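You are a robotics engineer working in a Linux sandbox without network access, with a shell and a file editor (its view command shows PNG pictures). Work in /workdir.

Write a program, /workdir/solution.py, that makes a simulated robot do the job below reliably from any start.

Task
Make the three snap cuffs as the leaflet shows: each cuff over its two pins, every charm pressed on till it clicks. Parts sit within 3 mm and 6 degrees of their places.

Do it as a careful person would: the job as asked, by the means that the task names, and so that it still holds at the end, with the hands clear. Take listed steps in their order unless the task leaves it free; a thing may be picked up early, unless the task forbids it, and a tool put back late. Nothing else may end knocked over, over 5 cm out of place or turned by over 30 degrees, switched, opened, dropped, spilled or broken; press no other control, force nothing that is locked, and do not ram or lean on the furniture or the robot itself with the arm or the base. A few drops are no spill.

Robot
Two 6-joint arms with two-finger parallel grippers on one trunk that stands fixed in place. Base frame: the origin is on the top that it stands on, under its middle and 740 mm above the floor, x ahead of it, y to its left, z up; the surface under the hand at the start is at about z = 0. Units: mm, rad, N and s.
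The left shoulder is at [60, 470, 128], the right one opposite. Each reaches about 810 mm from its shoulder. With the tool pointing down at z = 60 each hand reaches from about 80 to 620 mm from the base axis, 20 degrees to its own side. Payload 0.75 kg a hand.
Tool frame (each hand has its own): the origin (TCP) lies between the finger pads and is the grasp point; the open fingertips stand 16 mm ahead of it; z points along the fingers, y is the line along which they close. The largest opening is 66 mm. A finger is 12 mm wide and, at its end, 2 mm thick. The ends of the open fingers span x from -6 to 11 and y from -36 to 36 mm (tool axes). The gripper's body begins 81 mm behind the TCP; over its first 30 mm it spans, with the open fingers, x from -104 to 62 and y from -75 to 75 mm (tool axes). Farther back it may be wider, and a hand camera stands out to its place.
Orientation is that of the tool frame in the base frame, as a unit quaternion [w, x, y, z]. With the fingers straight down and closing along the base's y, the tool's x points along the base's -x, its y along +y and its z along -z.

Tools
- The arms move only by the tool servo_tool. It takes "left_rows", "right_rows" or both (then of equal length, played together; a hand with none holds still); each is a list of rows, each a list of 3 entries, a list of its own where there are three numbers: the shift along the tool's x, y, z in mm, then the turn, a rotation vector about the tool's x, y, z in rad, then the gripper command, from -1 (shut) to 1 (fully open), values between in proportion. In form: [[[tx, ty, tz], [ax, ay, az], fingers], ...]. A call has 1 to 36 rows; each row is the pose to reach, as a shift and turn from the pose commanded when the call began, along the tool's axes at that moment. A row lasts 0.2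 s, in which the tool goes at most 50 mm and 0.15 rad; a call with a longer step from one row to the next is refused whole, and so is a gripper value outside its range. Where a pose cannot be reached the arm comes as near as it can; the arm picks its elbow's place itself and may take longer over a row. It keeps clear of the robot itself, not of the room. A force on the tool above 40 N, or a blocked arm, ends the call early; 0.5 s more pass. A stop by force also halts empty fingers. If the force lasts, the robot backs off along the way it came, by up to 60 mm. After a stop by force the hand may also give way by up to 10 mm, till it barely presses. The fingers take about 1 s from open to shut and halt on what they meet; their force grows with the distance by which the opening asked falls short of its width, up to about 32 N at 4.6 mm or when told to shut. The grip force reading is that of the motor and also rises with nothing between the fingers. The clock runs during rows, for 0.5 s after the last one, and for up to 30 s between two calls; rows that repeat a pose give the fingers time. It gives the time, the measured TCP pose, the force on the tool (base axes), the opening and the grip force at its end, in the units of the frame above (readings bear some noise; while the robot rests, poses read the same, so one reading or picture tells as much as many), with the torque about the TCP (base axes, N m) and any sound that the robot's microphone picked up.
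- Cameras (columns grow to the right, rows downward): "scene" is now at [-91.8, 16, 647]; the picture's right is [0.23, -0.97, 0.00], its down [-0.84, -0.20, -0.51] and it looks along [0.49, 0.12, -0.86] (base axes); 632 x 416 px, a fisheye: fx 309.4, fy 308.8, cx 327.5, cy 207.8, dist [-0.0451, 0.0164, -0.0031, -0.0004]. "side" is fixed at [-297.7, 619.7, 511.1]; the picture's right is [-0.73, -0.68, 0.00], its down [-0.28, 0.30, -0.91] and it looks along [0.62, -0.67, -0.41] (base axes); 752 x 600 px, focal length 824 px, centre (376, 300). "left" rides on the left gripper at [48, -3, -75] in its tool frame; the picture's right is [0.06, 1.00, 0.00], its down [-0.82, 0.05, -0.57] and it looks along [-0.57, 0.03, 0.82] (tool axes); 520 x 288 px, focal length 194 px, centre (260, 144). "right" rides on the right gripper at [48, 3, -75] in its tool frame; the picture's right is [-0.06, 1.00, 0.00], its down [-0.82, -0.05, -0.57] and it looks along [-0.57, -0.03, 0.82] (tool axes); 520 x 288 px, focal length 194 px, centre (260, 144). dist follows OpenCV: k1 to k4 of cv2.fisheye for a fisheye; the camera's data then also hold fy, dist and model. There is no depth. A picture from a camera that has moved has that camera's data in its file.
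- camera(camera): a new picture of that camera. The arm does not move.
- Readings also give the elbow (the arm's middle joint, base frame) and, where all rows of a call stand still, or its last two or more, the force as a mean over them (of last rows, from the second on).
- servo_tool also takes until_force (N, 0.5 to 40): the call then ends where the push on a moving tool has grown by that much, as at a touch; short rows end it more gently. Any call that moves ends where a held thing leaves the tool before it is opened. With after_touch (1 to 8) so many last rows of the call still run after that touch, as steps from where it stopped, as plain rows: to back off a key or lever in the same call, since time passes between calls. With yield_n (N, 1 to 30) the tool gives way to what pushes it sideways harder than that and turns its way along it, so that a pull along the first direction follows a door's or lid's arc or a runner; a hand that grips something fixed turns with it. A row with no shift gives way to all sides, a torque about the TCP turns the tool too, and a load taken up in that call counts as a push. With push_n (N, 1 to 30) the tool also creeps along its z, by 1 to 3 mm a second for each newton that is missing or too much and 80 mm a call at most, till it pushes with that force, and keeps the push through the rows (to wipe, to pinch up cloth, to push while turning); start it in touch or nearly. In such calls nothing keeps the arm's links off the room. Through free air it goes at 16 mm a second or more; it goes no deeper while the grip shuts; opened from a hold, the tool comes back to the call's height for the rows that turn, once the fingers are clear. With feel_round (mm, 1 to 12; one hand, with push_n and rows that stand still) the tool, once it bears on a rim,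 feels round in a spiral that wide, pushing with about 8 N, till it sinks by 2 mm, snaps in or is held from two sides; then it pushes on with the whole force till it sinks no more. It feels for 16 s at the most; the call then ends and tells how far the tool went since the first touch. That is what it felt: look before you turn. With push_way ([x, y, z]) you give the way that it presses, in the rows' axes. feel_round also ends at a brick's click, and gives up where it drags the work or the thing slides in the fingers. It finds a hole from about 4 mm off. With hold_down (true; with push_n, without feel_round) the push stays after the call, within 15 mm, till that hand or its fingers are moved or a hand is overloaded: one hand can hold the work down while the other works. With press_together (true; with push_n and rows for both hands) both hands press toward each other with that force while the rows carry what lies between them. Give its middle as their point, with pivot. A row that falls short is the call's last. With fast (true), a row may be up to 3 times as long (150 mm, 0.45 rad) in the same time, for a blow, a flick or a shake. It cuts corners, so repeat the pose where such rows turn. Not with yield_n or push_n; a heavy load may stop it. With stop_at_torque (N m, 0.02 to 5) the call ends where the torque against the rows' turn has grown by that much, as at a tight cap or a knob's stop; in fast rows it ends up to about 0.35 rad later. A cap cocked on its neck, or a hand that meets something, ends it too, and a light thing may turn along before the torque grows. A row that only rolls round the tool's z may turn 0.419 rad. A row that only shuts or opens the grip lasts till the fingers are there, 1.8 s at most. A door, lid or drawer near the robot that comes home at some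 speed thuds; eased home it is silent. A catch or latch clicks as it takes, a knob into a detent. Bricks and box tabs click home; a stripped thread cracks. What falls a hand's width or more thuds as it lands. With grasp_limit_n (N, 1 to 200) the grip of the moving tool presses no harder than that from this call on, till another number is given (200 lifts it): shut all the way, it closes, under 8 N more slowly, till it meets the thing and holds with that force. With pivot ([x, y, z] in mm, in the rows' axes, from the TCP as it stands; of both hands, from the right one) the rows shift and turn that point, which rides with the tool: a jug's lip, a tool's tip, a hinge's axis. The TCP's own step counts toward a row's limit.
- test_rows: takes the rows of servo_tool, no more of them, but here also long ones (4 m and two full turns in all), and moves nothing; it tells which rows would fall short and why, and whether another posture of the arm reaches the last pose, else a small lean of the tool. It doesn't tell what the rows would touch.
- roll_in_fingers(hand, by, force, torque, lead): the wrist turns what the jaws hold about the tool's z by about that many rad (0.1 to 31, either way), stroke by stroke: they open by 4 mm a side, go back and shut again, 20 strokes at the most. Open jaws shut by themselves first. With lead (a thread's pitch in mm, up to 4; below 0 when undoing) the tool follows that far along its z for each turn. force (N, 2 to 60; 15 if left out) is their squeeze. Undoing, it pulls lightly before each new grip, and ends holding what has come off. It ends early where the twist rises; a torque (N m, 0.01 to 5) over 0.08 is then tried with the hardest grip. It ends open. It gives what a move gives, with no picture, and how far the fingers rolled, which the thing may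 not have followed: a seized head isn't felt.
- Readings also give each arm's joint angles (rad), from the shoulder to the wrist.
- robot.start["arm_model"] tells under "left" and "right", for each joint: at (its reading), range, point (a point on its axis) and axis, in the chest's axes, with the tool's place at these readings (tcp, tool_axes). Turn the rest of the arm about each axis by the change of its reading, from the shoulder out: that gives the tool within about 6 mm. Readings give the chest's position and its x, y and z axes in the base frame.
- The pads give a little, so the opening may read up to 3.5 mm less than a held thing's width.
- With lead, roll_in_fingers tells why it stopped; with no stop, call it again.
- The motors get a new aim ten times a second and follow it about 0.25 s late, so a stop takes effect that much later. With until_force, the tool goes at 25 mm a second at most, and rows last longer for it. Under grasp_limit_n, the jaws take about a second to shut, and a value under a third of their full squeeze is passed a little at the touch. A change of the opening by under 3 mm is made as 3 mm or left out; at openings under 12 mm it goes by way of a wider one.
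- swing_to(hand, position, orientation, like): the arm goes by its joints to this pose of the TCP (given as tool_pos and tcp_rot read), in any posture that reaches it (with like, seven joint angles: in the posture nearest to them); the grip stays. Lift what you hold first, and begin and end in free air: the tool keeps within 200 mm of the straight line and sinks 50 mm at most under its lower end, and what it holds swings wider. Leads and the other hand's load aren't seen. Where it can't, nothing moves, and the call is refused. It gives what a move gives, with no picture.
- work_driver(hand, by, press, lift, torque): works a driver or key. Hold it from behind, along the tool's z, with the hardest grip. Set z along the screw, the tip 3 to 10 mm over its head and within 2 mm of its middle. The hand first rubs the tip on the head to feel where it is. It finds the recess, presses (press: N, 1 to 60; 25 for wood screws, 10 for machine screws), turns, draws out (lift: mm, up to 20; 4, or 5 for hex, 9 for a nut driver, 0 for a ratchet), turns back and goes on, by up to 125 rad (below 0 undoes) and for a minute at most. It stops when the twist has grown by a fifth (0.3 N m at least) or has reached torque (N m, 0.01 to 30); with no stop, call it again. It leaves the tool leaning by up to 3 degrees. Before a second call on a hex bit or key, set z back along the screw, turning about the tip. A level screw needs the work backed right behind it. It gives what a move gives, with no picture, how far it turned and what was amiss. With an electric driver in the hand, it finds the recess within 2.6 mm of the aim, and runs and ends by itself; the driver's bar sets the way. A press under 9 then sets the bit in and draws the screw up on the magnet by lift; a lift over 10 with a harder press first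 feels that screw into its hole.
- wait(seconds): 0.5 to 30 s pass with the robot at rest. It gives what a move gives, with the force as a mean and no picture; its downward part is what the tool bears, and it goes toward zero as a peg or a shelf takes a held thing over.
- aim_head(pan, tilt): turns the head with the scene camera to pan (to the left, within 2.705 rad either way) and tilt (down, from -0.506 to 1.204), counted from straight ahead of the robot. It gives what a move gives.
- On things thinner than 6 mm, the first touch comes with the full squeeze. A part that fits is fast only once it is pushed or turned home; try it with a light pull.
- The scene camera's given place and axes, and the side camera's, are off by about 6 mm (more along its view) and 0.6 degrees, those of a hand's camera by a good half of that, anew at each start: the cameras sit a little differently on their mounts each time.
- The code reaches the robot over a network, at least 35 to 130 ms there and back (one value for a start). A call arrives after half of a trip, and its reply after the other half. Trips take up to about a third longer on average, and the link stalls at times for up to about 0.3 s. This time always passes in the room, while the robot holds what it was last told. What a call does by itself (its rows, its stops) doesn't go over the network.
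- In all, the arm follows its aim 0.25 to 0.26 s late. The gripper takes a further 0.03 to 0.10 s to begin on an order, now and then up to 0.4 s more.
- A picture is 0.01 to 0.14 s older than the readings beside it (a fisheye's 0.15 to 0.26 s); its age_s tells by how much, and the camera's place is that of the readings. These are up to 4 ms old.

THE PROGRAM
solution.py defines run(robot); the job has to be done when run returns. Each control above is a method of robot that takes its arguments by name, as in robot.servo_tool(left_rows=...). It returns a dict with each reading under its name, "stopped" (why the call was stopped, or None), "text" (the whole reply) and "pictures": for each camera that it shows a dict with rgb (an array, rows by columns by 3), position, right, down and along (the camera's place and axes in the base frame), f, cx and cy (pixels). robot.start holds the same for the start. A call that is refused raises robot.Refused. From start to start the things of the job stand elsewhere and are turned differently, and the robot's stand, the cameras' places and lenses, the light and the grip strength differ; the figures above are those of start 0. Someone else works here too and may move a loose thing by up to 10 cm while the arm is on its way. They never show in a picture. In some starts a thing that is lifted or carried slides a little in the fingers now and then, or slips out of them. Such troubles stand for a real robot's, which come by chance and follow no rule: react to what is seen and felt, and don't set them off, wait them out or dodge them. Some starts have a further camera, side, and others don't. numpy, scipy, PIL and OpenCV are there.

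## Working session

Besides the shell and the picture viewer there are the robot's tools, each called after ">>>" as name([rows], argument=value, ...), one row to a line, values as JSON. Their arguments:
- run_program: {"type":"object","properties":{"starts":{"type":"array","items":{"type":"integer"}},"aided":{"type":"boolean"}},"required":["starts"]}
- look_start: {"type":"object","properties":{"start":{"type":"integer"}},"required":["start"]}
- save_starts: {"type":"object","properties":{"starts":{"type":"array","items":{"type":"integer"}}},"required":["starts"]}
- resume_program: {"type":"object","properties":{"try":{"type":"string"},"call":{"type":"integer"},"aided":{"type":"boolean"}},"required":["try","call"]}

Start 0 reads:
clock: 0.0
left_tool_pos: [345.7, 76.2, 217.7]
left_tcp_rot: [-0.004, 0.001, 1.0, 0.006]
left_force: [-0.7, -0.3, -0.2]
left_ft_torque: [0.01, 0.0, 0.02]
left_width: 66.0
left_grip_force: 0.0
left_joint angles: [0.942, 0.492, 0.0, 0.901, 0.002, 1.765, 0.941]
left_elbow: [173.9, 312.9, 364.2]
right_tool_pos: [353.5, -223.7, 219.6]
right_tcp_rot: [-0.004, -0.001, 1.0, -0.003]
right_force: [-0.3, 0.0, -0.6]
right_ft_torque: [0.04, -0.02, 0.0]
right_width: 66.0
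right_grip_force: 0.1
right_joint angles: [0.698, 0.086, 0.0, 1.492, 0.0, 1.574, 0.696]
right_elbow: [124.9, -415.0, 422.0]
chest position: [-0.0, 0.1, 128.0]
chest axes: [[1.0, 0.0, 0.0], [0.0, 1.0, 0.0], [0.0, 0.0, 1.0]]
head pan, tilt: [0.23, 1.04]
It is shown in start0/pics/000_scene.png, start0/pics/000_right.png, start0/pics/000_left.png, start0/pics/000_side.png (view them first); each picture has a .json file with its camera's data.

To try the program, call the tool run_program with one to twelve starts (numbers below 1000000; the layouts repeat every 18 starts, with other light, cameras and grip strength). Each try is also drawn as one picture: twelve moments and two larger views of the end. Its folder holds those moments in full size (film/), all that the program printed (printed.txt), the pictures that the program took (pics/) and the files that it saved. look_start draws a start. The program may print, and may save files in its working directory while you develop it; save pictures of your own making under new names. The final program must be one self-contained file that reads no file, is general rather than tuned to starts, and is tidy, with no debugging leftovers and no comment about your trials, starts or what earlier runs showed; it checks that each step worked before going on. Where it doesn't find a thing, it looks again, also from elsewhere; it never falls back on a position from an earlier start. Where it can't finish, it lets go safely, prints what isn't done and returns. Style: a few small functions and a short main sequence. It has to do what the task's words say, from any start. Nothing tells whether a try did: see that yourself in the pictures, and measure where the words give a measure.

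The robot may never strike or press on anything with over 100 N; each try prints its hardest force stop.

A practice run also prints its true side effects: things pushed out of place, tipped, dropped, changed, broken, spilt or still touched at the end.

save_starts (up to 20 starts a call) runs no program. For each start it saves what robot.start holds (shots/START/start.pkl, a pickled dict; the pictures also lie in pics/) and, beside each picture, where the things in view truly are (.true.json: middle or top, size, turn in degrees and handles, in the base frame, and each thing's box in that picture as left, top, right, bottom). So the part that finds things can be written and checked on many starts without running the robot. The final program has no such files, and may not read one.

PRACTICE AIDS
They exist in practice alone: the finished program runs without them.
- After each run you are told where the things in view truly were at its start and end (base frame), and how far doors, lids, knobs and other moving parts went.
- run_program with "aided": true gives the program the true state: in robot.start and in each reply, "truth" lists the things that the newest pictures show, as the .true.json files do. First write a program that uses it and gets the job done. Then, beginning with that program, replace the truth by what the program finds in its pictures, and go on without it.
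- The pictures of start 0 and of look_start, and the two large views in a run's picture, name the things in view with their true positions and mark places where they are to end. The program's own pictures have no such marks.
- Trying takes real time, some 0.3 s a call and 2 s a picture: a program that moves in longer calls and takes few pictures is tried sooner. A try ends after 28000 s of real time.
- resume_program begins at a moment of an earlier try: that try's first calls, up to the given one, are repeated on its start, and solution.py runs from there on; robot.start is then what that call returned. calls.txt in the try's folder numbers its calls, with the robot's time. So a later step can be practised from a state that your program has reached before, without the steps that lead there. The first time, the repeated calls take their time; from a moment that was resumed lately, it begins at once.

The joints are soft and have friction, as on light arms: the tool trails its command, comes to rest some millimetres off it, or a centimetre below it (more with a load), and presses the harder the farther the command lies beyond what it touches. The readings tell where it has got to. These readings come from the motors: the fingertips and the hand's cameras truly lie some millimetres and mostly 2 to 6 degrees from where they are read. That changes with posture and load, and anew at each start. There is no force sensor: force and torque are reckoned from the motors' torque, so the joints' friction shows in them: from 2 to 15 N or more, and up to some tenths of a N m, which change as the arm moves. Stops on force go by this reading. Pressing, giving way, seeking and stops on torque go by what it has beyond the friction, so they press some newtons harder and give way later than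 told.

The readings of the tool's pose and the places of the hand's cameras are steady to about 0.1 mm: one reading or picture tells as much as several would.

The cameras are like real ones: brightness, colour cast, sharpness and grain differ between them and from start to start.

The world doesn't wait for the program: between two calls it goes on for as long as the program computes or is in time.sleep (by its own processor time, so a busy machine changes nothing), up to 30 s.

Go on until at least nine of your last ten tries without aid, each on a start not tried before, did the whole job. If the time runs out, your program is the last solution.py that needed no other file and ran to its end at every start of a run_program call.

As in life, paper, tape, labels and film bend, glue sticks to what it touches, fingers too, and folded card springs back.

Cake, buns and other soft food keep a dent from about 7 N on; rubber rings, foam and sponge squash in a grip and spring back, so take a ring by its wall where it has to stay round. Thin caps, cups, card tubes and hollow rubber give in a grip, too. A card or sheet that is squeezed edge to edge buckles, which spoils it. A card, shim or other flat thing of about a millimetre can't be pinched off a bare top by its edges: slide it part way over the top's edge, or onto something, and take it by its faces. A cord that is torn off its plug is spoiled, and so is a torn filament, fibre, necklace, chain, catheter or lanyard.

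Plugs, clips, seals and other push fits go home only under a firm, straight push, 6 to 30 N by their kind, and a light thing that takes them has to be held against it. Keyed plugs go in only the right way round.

```bash
cd /workdir; ls -laR . | head -50; cat start0/pics/*.json; nproc; python3 -c "import cv2, scipy, numpy, sys; print(cv2.__version__, scipy.__version__, numpy.__version__, sys.version)"
```

```text
.:
total 16
drwxr-xr-x  4 agent agent 4096 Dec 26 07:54 .
drwxr-xr-x 22 root  root  4096 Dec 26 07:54 ..
drwxr-xr-x  2 agent agent 4096 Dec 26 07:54 pics
drwxr-xr-x  3 agent agent 4096 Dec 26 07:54 start0

./pics:
total 8
drwxr-xr-x 2 agent agent 4096 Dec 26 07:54 .
drwxr-xr-x 4 agent agent 4096 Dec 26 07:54 ..

./start0:
total 12
drwxr-xr-x 3 agent agent 4096 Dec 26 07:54 .
drwxr-xr-x 4 agent agent 4096 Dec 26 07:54 ..
drwxr-xr-x 2 agent agent 4096 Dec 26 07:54 pics

./start0/pics:
total 1536
drwxr-xr-x 2 agent agent   4096 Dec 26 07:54 .
drwxr-xr-x 3 agent agent   4096 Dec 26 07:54 ..
-rw-r--r-- 1 agent agent    193 Jan  1  1970 000_left.json
-rw-r--r-- 1 agent agent 199368 Jan  1  1970 000_left.png
-rw-r--r-- 1 agent agent    198 Jan  1  1970 000_right.json
-rw-r--r-- 1 agent agent 222822 Jan  1  1970 000_right.png
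-rw-r--r-- 1 agent agent    270 Jan  1  1970 000_scene.json
-rw-r--r-- 1 agent agent 393071 Jan  1  1970 000_scene.png
-rw-r--r-- 1 agent agent    196 Jan  1  1970 000_side.json
-rw-r--r-- 1 agent agent 726187 Jan  1  1970 000_side.png
{"position": [298.1, 72.0, 292.0], "right": [-0.057, 0.9983, 0.0119], "down": [0.8216, 0.0401, 0.5687], "along": [0.5673, 0.0422, -0.8224], "f": 193.5, "cx": 260.0, "cy": 144.0, "age_s": 0.035}{"position": [306.2, -219.8, 296.3], "right": [0.0593, 0.9983, -0.0079], "down": [0.8207, -0.0442, 0.5697], "along": [0.5683, -0.0402, -0.8218], "f": 193.5, "cx": 260.0, "cy": 144.0, "age_s": 0.021}{"position": [-91.8, 16.0, 647.0], "right": [0.229, -0.9734, 0.0], "down": [-0.8396, -0.1975, -0.506], "along": [0.4925, 0.1159, -0.8625], "f": 309.4, "cx": 327.5, "cy": 207.8, "fy": 308.8, "dist": [-0.0451, 0.0164, -0.0031, -0.0004], "model": "fisheye", "age_s": 0.182}{"position": [-297.7, 619.7, 511.1], "right": [-0.7305, -0.6829, 0.0], "down": [-0.2789, 0.2983, -0.9128], "along": [0.6234, -0.6668, -0.4083], "f": 824.2, "cx": 376.0, "cy": 300.0, "age_s": 0.02}2
4.12.0 1.16.1 2.3.5 3.13.15 (main, Aug  5 2026, 12:25:43) [GCC 15.3.0]
```

View /workdir/start0/pics/000_scene.png

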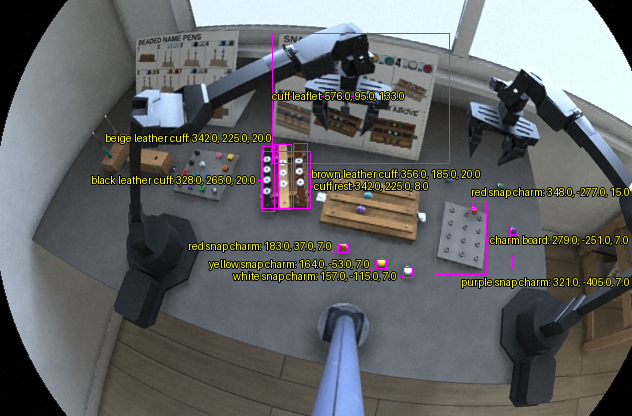

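View /workdir/start0/pics/000_right.png

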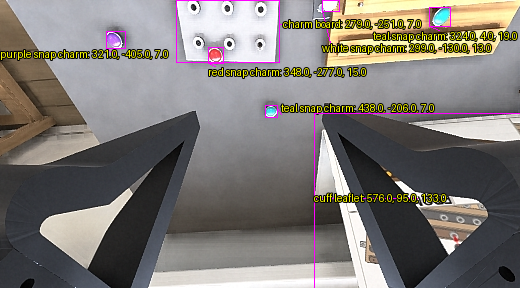

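View /workdir/start0/pics/000_left.png

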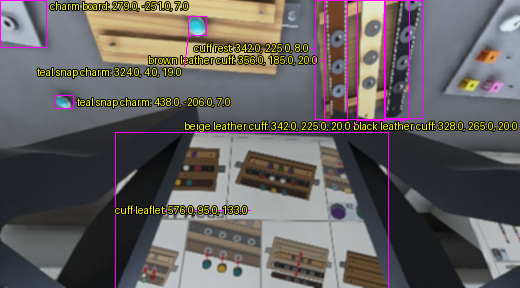

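View /workdir/start0/pics/000_side.png

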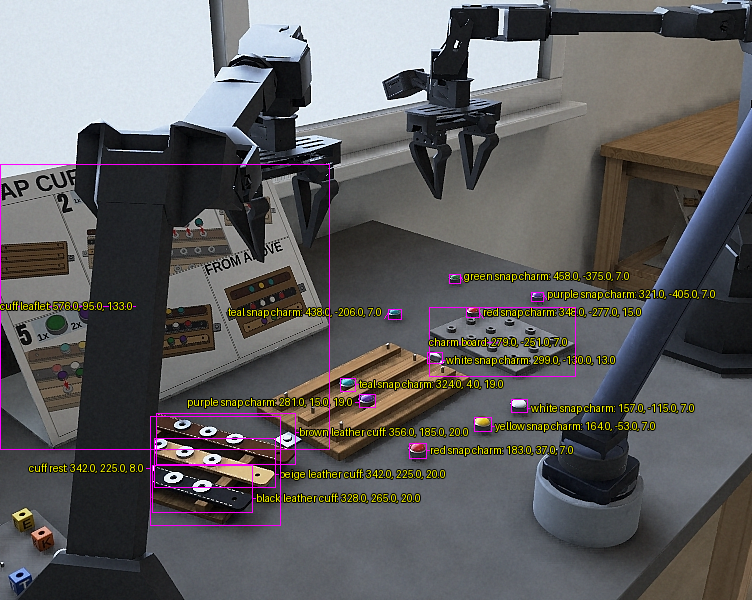

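>>> save_starts(starts=[0,1,2,3,4,5,6,7,8,9,10,11,12,13,14,15,16,17])

```text
shots/0: start.pkl, pics/000_scene.true.json, pics/000_right.true.json, pics/000_left.true.json, pics/000_side.true.json
shots/1: start.pkl, pics/000_scene.true.json, pics/000_right.true.json, pics/000_left.true.json, pics/000_side.true.json
shots/2: start.pkl, pics/000_scene.true.json, pics/000_right.true.json, pics/000_left.true.json, pics/000_side.true.json
shots/3: start.pkl, pics/000_scene.true.json, pics/000_right.true.json, pics/000_left.true.json, pics/000_side.true.json
shots/4: start.pkl, pics/000_scene.true.json, pics/000_right.true.json, pics/000_left.true.json, pics/000_side.true.json
shots/5: start.pkl, pics/000_scene.true.json, pics/000_right.true.json, pics/000_left.true.json, pics/000_side.true.json
shots/6: start.pkl, pics/000_scene.true.json, pics/000_right.true.json, pics/000_left.true.json, pics/000_side.true.json
shots/7: start.pkl, pics/000_scene.true.json, pics/000_right.true.json, pics/000_left.true.json, pics/000_side.true.json
shots/8: start.pkl, pics/000_scene.true.json, pics/000_right.true.json, pics/000_left.true.json, pics/000_side.true.json
shots/9: start.pkl, pics/000_scene.true.json, pics/000_right.true.json, pics/000_left.true.json, pics/000_side.true.json
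shots/10: start.pkl, pics/000_scene.true.json, pics/000_right.true.json, pics/000_left.true.json, pics/000_side.true.json
shots/11: start.pkl, pics/000_scene.true.json, pics/000_right.true.json, pics/000_left.true.json, pics/000_side.true.json
shots/12: start.pkl, pics/000_scene.true.json, pics/000_right.true.json, pics/000_left.true.json, pics/000_side.true.json
shots/13: start.pkl, pics/000_scene.true.json, pics/000_right.true.json, pics/000_left.true.json, pics/000_side.true.json
shots/14: start.pkl, pics/000_scene.true.json, pics/000_right.true.json, pics/000_left.true.json, pics/000_side.true.json
shots/15: start.pkl, pics/000_scene.true.json, pics/000_right.true.json, pics/000_left.true.json, pics/000_side.true.json
shots/16: start.pkl, pics/000_scene.true.json, pics/000_right.true.json, pics/000_left.true.json, pics/000_side.true.json
shots/17: start.pkl, pics/000_scene.true.json, pics/000_right.true.json, pics/000_left.true.json, pics/000_side.true.json
```

```bash
cd /workdir; ls shots/0 shots/0/pics; for f in shots/0/pics/*.true.json; do echo $f; cat $f; echo; done; python3 -c "
import pickle
d=pickle.load(open('shots/0/start.pkl','rb'))
for k,v in d.items():
    if k=='pictures':
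        for c,p in v.items(): print(c,{a:(b.shape if a=='rgb' else b) for a,b in p.items()})
    else: print(k,':',v)
"
```

```text
shots/0:
pics
start.pkl

shots/0/pics:
000_left.json
000_left.png
000_left.true.json
000_right.json
000_right.png
000_right.true.json
000_scene.json
000_scene.png
000_scene.true.json
000_side.json
000_side.png
000_side.true.json
shots/0/pics/000_left.true.json
{"time_s": 0.0, "things": [{"name": "brown leather cuff", "centre": [356.0, 185.0, 20.0], "size": [204.0, 24.0, 7.0], "yaw": 19.0, "tilt": 0, "foot_top_z": [16.0, 23.0], "box": [324, 0, 347, 120]}, {"name": "black leather cuff", "centre": [328.0, 265.0, 20.0], "size": [204.0, 24.0, 7.0], "yaw": 19.0, "tilt": 0, "foot_top_z": [16.0, 23.0], "box": [384, 0, 422, 118]}, {"name": "beige leather cuff", "centre": [342.0, 225.0, 20.0], "size": [204.0, 24.0, 7.0], "yaw": 19.0, "tilt": 0, "foot_top_z": [16.0, 23.0], "box": [357, 0, 385, 120]}, {"name": "teal snap charm", "centre": [324.0, 4.0, 19.0], "size": [19.0, 19.0, 13.0], "yaw": 10.0, "tilt": 0, "foot_top_z": [12.0, 25.0], "box": [188, 16, 206, 35]}, {"name": "yellow snap charm", "centre": [164.0, -53.0, 7.0], "size": [19.0, 19.0, 13.0], "yaw": -123.0, "tilt": 0, "foot_top_z": [0.0, 13.0]}, {"name": "teal snap charm", "centre": [438.0, -206.0, 7.0], "size": [19.0, 19.0, 13.0], "yaw": -95.0, "tilt": 0, "foot_top_z": [0.0, 13.0], "box": [55, 95, 73, 108]}, {"name": "red snap charm", "centre": [348.0, -277.0, 15.0], "size": [19.0, 19.0, 13.0], "yaw": -75.0, "tilt": 0, "foot_top_z": [8.0, 21.0]}, {"name": "white snap charm", "centre": [299.0, -130.0, 13.0], "size": [19.0, 19.0, 13.0], "yaw": -133.0, "tilt": 30, "foot_top_z": [1.0, 26.0]}, {"name": "white snap charm", "centre": [157.0, -115.0, 7.0], "size": [19.0, 19.0, 13.0], "yaw": 87.0, "tilt":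 0, "foot_top_z": [0.0, 13.0]}, {"name": "red snap charm", "centre": [183.0, 37.0, 7.0], "size": [19.0, 19.0, 13.0], "yaw": -165.0, "tilt": 0, "foot_top_z": [0.0, 13.0]}, {"name": "purple snap charm", "centre": [281.0, 15.0, 19.0], "size": [19.0, 19.0, 13.0], "yaw": 57.0, "tilt": 0, "foot_top_z": [12.0, 25.0]}, {"name": "green snap charm", "centre": [458.0, -375.0, 7.0], "size": [19.0, 19.0, 13.0], "yaw": 90.0, "tilt": 0, "foot_top_z": [0.0, 13.0]}, {"name": "purple snap charm", "centre": [321.0, -405.0, 7.0], "size": [19.0, 19.0, 13.0], "yaw": -180.0, "tilt": 0, "foot_top_z": [0.0, 13.0]}, {"name": "charm board", "centre": [279.0, -251.0, 7.0], "size": [124.0, 160.0, 14.0], "yaw": -96.0, "tilt": 0, "foot_top_z": [0.0, 14.0], "box": [0, 0, 46, 47]}, {"name": "cuff leaflet", "centre": [576.0, 95.0, 133.0], "size": [420.0, 193.0, 265.0], "yaw": -89.0, "tilt": 0, "foot_top_z": [0.0, 265.0], "box": [115, 132, 388, 288]}, {"name": "cuff rest", "centre": [342.0, 225.0, 8.0], "size": [120.0, 170.0, 16.0], "yaw": -71.0, "tilt": 0, "foot_top_z": [0.0, 16.0], "box": [315, 0, 409, 119]}]}
shots/0/pics/000_right.true.json
{"time_s": 0.0, "things": [{"name": "brown leather cuff", "centre": [356.0, 185.0, 20.0], "size": [204.0, 24.0, 7.0], "yaw": 19.0, "tilt": 0, "foot_top_z": [16.0, 23.0]}, {"name": "black leather cuff", "centre": [328.0, 265.0, 20.0], "size": [204.0, 24.0, 7.0], "yaw": 19.0, "tilt": 0, "foot_top_z": [16.0, 23.0]}, {"name": "beige leather cuff", "centre": [342.0, 225.0, 20.0], "size": [204.0, 24.0, 7.0], "yaw": 19.0, "tilt": 0, "foot_top_z": [16.0, 23.0]}, {"name": "teal snap charm", "centre": [324.0, 4.0, 19.0], "size": [19.0, 19.0, 13.0], "yaw": 10.0, "tilt": 0, "foot_top_z": [12.0, 25.0], "box": [429, 7, 450, 26]}, {"name": "yellow snap charm", "centre": [164.0, -53.0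, 7.0], "size": [19.0, 19.0, 13.0], "yaw": -123.0, "tilt": 0, "foot_top_z": [0.0, 13.0]}, {"name": "teal snap charm", "centre": [438.0, -206.0, 7.0], "size": [19.0, 19.0, 13.0], "yaw": -95.0, "tilt": 0, "foot_top_z": [0.0, 13.0], "box": [265, 105, 277, 117]}, {"name": "red snap charm", "centre": [348.0, -277.0, 15.0], "size": [19.0, 19.0, 13.0], "yaw": -75.0, "tilt": 0, "foot_top_z": [8.0, 21.0], "box": [208, 47, 223, 63]}, {"name": "white snap charm", "centre": [299.0, -130.0, 13.0], "size": [19.0, 19.0, 13.0], "yaw": -133.0, "tilt": 30, "foot_top_z": [1.0, 26.0], "box": [322, 0, 339, 11]}, {"name": "white snap charm", "centre": [157.0, -115.0, 7.0], "size": [19.0, 19.0, 13.0], "yaw": 87.0, "tilt": 0, "foot_top_z": [0.0, 13.0]}, {"name": "red snap charm", "centre": [183.0, 37.0, 7.0], "size": [19.0, 19.0, 13.0], "yaw": -165.0, "tilt": 0, "foot_top_z": [0.0, 13.0]}, {"name": "purple snap charm", "centre": [281.0, 15.0, 19.0], "size": [19.0, 19.0, 13.0], "yaw": 57.0, "tilt": 0, "foot_top_z": [12.0, 25.0]}, {"name": "green snap charm", "centre": [458.0, -375.0, 7.0], "size": [19.0, 19.0, 13.0], "yaw": 90.0, "tilt": 0, "foot_top_z": [0.0, 13.0]}, {"name": "purple snap charm", "centre": [321.0, -405.0, 7.0], "size": [19.0, 19.0, 13.0], "yaw": -180.0, "tilt": 0, "foot_top_z": [0.0, 13.0], "box": [106, 31, 125, 48]}, {"name": "charm board", "centre": [279.0, -251.0, 7.0], "size": [124.0, 160.0, 14.0], "yaw": -96.0, "tilt": 0, "foot_top_z": [0.0, 14.0], "box": [176, 0, 279, 62]}, {"name": "cuff leaflet", "centre": [576.0, 95.0, 133.0], "size": [420.0, 193.0, 265.0], "yaw": -89.0, "tilt": 0, "foot_top_z": [0.0, 265.0], "box": [314, 113, 520, 288]}, {"name": "cuff rest", "centre": [342.0, 225.0, 8.0], "size": [120.0, 170.0, 16.0], "yaw": -71.0, "tilt": 0, "foot_top_z": [0.0, 16.0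]}]}
shots/0/pics/000_scene.true.json
{"time_s": 0.0, "things": [{"name": "brown leather cuff", "centre": [356.0, 185.0, 20.0], "size": [204.0, 24.0, 7.0], "yaw": 19.0, "tilt": 0, "foot_top_z": [16.0, 23.0], "box": [293, 143, 307, 208]}, {"name": "black leather cuff", "centre": [328.0, 265.0, 20.0], "size": [204.0, 24.0, 7.0], "yaw": 19.0, "tilt": 0, "foot_top_z": [16.0, 23.0], "box": [262, 146, 274, 211]}, {"name": "beige leather cuff", "centre": [342.0, 225.0, 20.0], "size": [204.0, 24.0, 7.0], "yaw": 19.0, "tilt": 0, "foot_top_z": [16.0, 23.0], "box": [278, 144, 291, 209]}, {"name": "teal snap charm", "centre": [324.0, 4.0, 19.0], "size": [19.0, 19.0, 13.0], "yaw": 10.0, "tilt": 0, "foot_top_z": [12.0, 25.0]}, {"name": "yellow snap charm", "centre": [164.0, -53.0, 7.0], "size": [19.0, 19.0, 13.0], "yaw": -123.0, "tilt": 0, "foot_top_z": [0.0, 13.0], "box": [376, 259, 386, 268]}, {"name": "teal snap charm", "centre": [438.0, -206.0, 7.0], "size": [19.0, 19.0, 13.0], "yaw": -95.0, "tilt": 0, "foot_top_z": [0.0, 13.0]}, {"name": "red snap charm", "centre": [348.0, -277.0, 15.0], "size": [19.0, 19.0, 13.0], "yaw": -75.0, "tilt": 0, "foot_top_z": [8.0, 21.0], "box": [471, 208, 477, 215]}, {"name": "white snap charm", "centre": [299.0, -130.0, 13.0], "size": [19.0, 19.0, 13.0], "yaw": -133.0, "tilt": 30, "foot_top_z": [1.0, 26.0]}, {"name": "white snap charm", "centre": [157.0, -115.0, 7.0], "size": [19.0, 19.0, 13.0], "yaw": 87.0, "tilt": 0, "foot_top_z": [0.0, 13.0], "box": [403, 267, 412, 277]}, {"name": "red snap charm", "centre": [183.0, 37.0, 7.0], "size": [19.0, 19.0, 13.0], "yaw": -165.0, "tilt": 0, "foot_top_z": [0.0, 13.0], "box": [338, 243, 348, 252]}, {"name": "purple snap charm", "centre": [281.0, 15.0, 19.0], "size": [19.0, 19.0, 13.0], "yaw": 57.0, "tilt": 0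, "foot_top_z": [12.0, 25.0]}, {"name": "green snap charm", "centre": [458.0, -375.0, 7.0], "size": [19.0, 19.0, 13.0], "yaw": 90.0, "tilt": 0, "foot_top_z": [0.0, 13.0]}, {"name": "purple snap charm", "centre": [321.0, -405.0, 7.0], "size": [19.0, 19.0, 13.0], "yaw": -180.0, "tilt": 0, "foot_top_z": [0.0, 13.0], "box": [510, 227, 517, 234]}, {"name": "charm board", "centre": [279.0, -251.0, 7.0], "size": [124.0, 160.0, 14.0], "yaw": -96.0, "tilt": 0, "foot_top_z": [0.0, 14.0], "box": [435, 201, 486, 274]}, {"name": "cuff leaflet", "centre": [576.0, 95.0, 133.0], "size": [420.0, 193.0, 265.0], "yaw": -89.0, "tilt": 0, "foot_top_z": [0.0, 265.0], "box": [272, 33, 449, 163]}, {"name": "cuff rest", "centre": [342.0, 225.0, 8.0], "size": [120.0, 170.0, 16.0], "yaw": -71.0, "tilt": 0, "foot_top_z": [0.0, 16.0], "box": [261, 151, 310, 208]}]}
shots/0/pics/000_side.true.json
{"time_s": 0.0, "things": [{"name": "brown leather cuff", "centre": [356.0, 185.0, 20.0], "size": [204.0, 24.0, 7.0], "yaw": 19.0, "tilt": 0, "foot_top_z": [16.0, 23.0], "box": [156, 413, 295, 464]}, {"name": "black leather cuff", "centre": [328.0, 265.0, 20.0], "size": [204.0, 24.0, 7.0], "yaw": 19.0, "tilt": 0, "foot_top_z": [16.0, 23.0], "box": [152, 465, 252, 512]}, {"name": "beige leather cuff", "centre": [342.0, 225.0, 20.0], "size": [204.0, 24.0, 7.0], "yaw": 19.0, "tilt": 0, "foot_top_z": [16.0, 23.0], "box": [154, 438, 275, 487]}, {"name": "teal snap charm", "centre": [324.0, 4.0, 19.0], "size": [19.0, 19.0, 13.0], "yaw": 10.0, "tilt": 0, "foot_top_z": [12.0, 25.0], "box": [340, 378, 355, 391]}, {"name": "yellow snap charm", "centre": [164.0, -53.0, 7.0], "size": [19.0, 19.0, 13.0], "yaw": -123.0, "tilt": 0, "foot_top_z": [0.0, 13.0], "box": [474, 417, 491, 431]}, {"name": "teal snap charm", "centre":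 [438.0, -206.0, 7.0], "size": [19.0, 19.0, 13.0], "yaw": -95.0, "tilt": 0, "foot_top_z": [0.0, 13.0], "box": [388, 309, 401, 319]}, {"name": "red snap charm", "centre": [348.0, -277.0, 15.0], "size": [19.0, 19.0, 13.0], "yaw": -75.0, "tilt": 0, "foot_top_z": [8.0, 21.0], "box": [466, 307, 479, 317]}, {"name": "white snap charm", "centre": [299.0, -130.0, 13.0], "size": [19.0, 19.0, 13.0], "yaw": -133.0, "tilt": 30, "foot_top_z": [1.0, 26.0], "box": [427, 352, 442, 363]}, {"name": "white snap charm", "centre": [157.0, -115.0, 7.0], "size": [19.0, 19.0, 13.0], "yaw": 87.0, "tilt": 0, "foot_top_z": [0.0, 13.0], "box": [511, 399, 527, 412]}, {"name": "red snap charm", "centre": [183.0, 37.0, 7.0], "size": [19.0, 19.0, 13.0], "yaw": -165.0, "tilt": 0, "foot_top_z": [0.0, 13.0], "box": [409, 443, 426, 458]}, {"name": "purple snap charm", "centre": [281.0, 15.0, 19.0], "size": [19.0, 19.0, 13.0], "yaw": 57.0, "tilt": 0, "foot_top_z": [12.0, 25.0], "box": [359, 394, 375, 407]}, {"name": "green snap charm", "centre": [458.0, -375.0, 7.0], "size": [19.0, 19.0, 13.0], "yaw": 90.0, "tilt": 0, "foot_top_z": [0.0, 13.0], "box": [449, 274, 460, 283]}, {"name": "purple snap charm", "centre": [321.0, -405.0, 7.0], "size": [19.0, 19.0, 13.0], "yaw": -180.0, "tilt": 0, "foot_top_z": [0.0, 13.0], "box": [531, 292, 543, 301]}, {"name": "charm board", "centre": [279.0, -251.0, 7.0], "size": [124.0, 160.0, 14.0], "yaw": -96.0, "tilt": 0, "foot_top_z": [0.0, 14.0], "box": [429, 307, 575, 376]}, {"name": "cuff leaflet", "centre": [576.0, 95.0, 133.0], "size": [420.0, 193.0, 265.0], "yaw": -89.0, "tilt": 0, "foot_top_z": [0.0, 265.0], "box": [0, 164, 329, 449]}, {"name": "cuff rest", "centre": [342.0, 225.0, 8.0], "size": [120.0, 170.0, 16.0], "yaw": -71.0, "tilt": 0, "foot_top_z": [0.0, 16.0],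 "box": [150, 416, 280, 525]}]}
stopped : None
text : clock: 0.0
left_tool_pos: [345.7, 76.2, 217.7]
left_tcp_rot: [-0.004, 0.001, 1.0, 0.006]
left_force: [-0.7, -0.3, -0.2]
left_ft_torque: [0.01, 0.0, 0.02]
left_width: 66.0
left_grip_force: 0.0
left_joint angles: [0.942, 0.492, 0.0, 0.901, 0.002, 1.765, 0.941]
left_elbow: [173.9, 312.9, 364.2]
right_tool_pos: [353.5, -223.7, 219.6]
right_tcp_rot: [-0.004, -0.001, 1.0, -0.003]
right_force: [-0.3, 0.0, -0.6]
right_ft_torque: [0.04, -0.02, 0.0]
right_width: 66.0
right_grip_force: 0.1
right_joint angles: [0.698, 0.086, 0.0, 1.492, 0.0, 1.574, 0.696]
right_elbow: [124.9, -415.0, 422.0]
chest position: [-0.0, 0.1, 128.0]
chest axes: [[1.0, 0.0, 0.0], [0.0, 1.0, 0.0], [0.0, 0.0, 1.0]]
head pan, tilt: [0.23, 1.04]
clock : 0.0
left_tool_pos : [345.7, 76.2, 217.7]
left_tcp_rot : [-0.004, 0.001, 1.0, 0.006]
left_force : [-0.7, -0.3, -0.2]
left_ft_torque : [0.01, 0.0, 0.02]
left_width : 66.0
left_grip_force : 0.0
left_joint angles : [0.942, 0.492, 0.0, 0.901, 0.002, 1.765, 0.941]
left_elbow : [173.9, 312.9, 364.2]
right_tool_pos : [353.5, -223.7, 219.6]
right_tcp_rot : [-0.004, -0.001, 1.0, -0.003]
right_force : [-0.3, 0.0, -0.6]
right_ft_torque : [0.04, -0.02, 0.0]
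right_width : 66.0
right_grip_force : 0.1
right_joint angles : [0.698, 0.086, 0.0, 1.492, 0.0, 1.574, 0.696]
right_elbow : [124.9, -415.0, 422.0]
chest position : [-0.0, 0.1, 128.0]
chest axes : [[1.0, 0.0, 0.0], [0.0, 1.0, 0.0], [0.0, 0.0, 1.0]]
head pan, tilt : [0.23, 1.04]
scene {'position': array([-91.8,  16. , 647. ]), 'right': array([ 0.229 , -0.9734,  0.    ]), 'down': array([-0.8396, -0.1975, -0.506 ]), 'along': array([ 0.4925,  0.1159, -0.8625]), 'f': 309.4, 'cx': 327.5, 'cy': 207.8, 'fy': 308.8, 'dist': array([-0.0451,  0.0164, -0.0031, -0.0004]), 'model': 'fisheye', 'age_s': 0.182, 'rgb': (416, 632, 3)}
right {'position': array([ 306.2, -219.8,  296.3]), 'right': array([ 0.0593,  0.9983, -0.0079]), 'down': array([ 0.8207, -0.0442,  0.5697]), 'along': array([ 0.5683, -0.0402, -0.8218]), 'f': 193.5, 'cx': 260.0, 'cy': 144.0, 'age_s': 0.021, 'rgb': (288, 520, 3)}
left {'position': array([298.1,  72. , 292. ]), 'right': array([-0.057 ,  0.9983,  0.0119]), 'down': array([0.8216, 0.0401, 0.5687]), 'along': array([ 0.5673,  0.0422, -0.8224]), 'f': 193.5, 'cx': 260.0, 'cy': 144.0, 'age_s': 0.035, 'rgb': (288, 520, 3)}
side {'position': array([-297.7,  619.7,  511.1]), 'right': array([-0.7305, -0.6829,  0.    ]), 'down': array([-0.2789,  0.2983, -0.9128]), 'along': array([ 0.6234, -0.6668, -0.4083]), 'f': 824.2, 'cx': 376.0, 'cy': 300.0, 'age_s': 0.02, 'rgb': (600, 752, 3)}
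arm_model : {'left': {'at': [0.94283, 0.49271, 0.0, 0.89989, 0.00087, 1.764, 0.94021], 'range': [[-3.05433, 3.05433], [-1.81514, 1.22173], [0.0, 0.0], [0.03491, 3.10669], [-3.05433, 3.05433], [-1.8326, 2.19911], [-3.05433, 3.05433]], 'point': [[60.0, 470.0, -48.0], [60.0, 470.0, 0.0], [60.0, 470.0, 0.0], [174.2, 312.7, 236.2], [289.8, 153.4, 271.6], [347.6, 73.8, 289.4], [346.6, 75.0, 184.6]], 'axis': [[0.0, 0.0, -1.0], [0.8092, 0.5875, 0.0], [0.0, 0.0, 0.0], [0.8092, 0.5875, 0.0], [-0.5782, 0.7964, -0.1773], [0.8093, 0.5873, -0.0009], [0.0095, -0.0116, 0.9999]], 'slides': [False, False, False, False, False, False, False], 'tcp': [345.8, 76.1, 89.6], 'tool_axes': [[-1.0, 0.002, 0.0088], [0.0021, 0.9999, 0.0116], [-0.0087, 0.0116, -0.9999]]}, 'right': {'at': [0.69848, 0.08639, 0.0, 1.49173, -0.00017, 1.57429, 0.69639], 'range': [[-3.05433, 3.05433], [-1.81514, 1.22173], [0.0, 0.0], [0.03491, 3.10669], [-3.05433, 3.05433], [-1.8326, 2.19911], [-3.05433, 3.05433]], 'point': [[60.0, -470.0, -48.0], [60.0, -470.0, 0.0], [60.0, -470.0, 0.0], [125.2, -415.2, 293.8], [278.4, -286.6, 292.3], [355.0, -222.3, 291.6], [354.1, -223.0, 186.9]], 'axis': [[0.0, 0.0, 1.0], [-0.6431, 0.7658, 0.0], [0.0, 0.0, 0.0], [-0.6431, 0.7658, 0.0], [0.7657, 0.6431, -0.0072], [-0.6431, 0.7658, -0.0001], [-0.0082, -0.0071, -0.9999]], 'slides': [False, False, False, False, False, False, False], 'tcp': [353.4, -223.7, 91.9], 'tool_axes': [[-1.0, -0.0013, 0.0074], [-0.0013, 1.0, -0.007], [-0.0074, -0.007, -0.9999]]}}
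```

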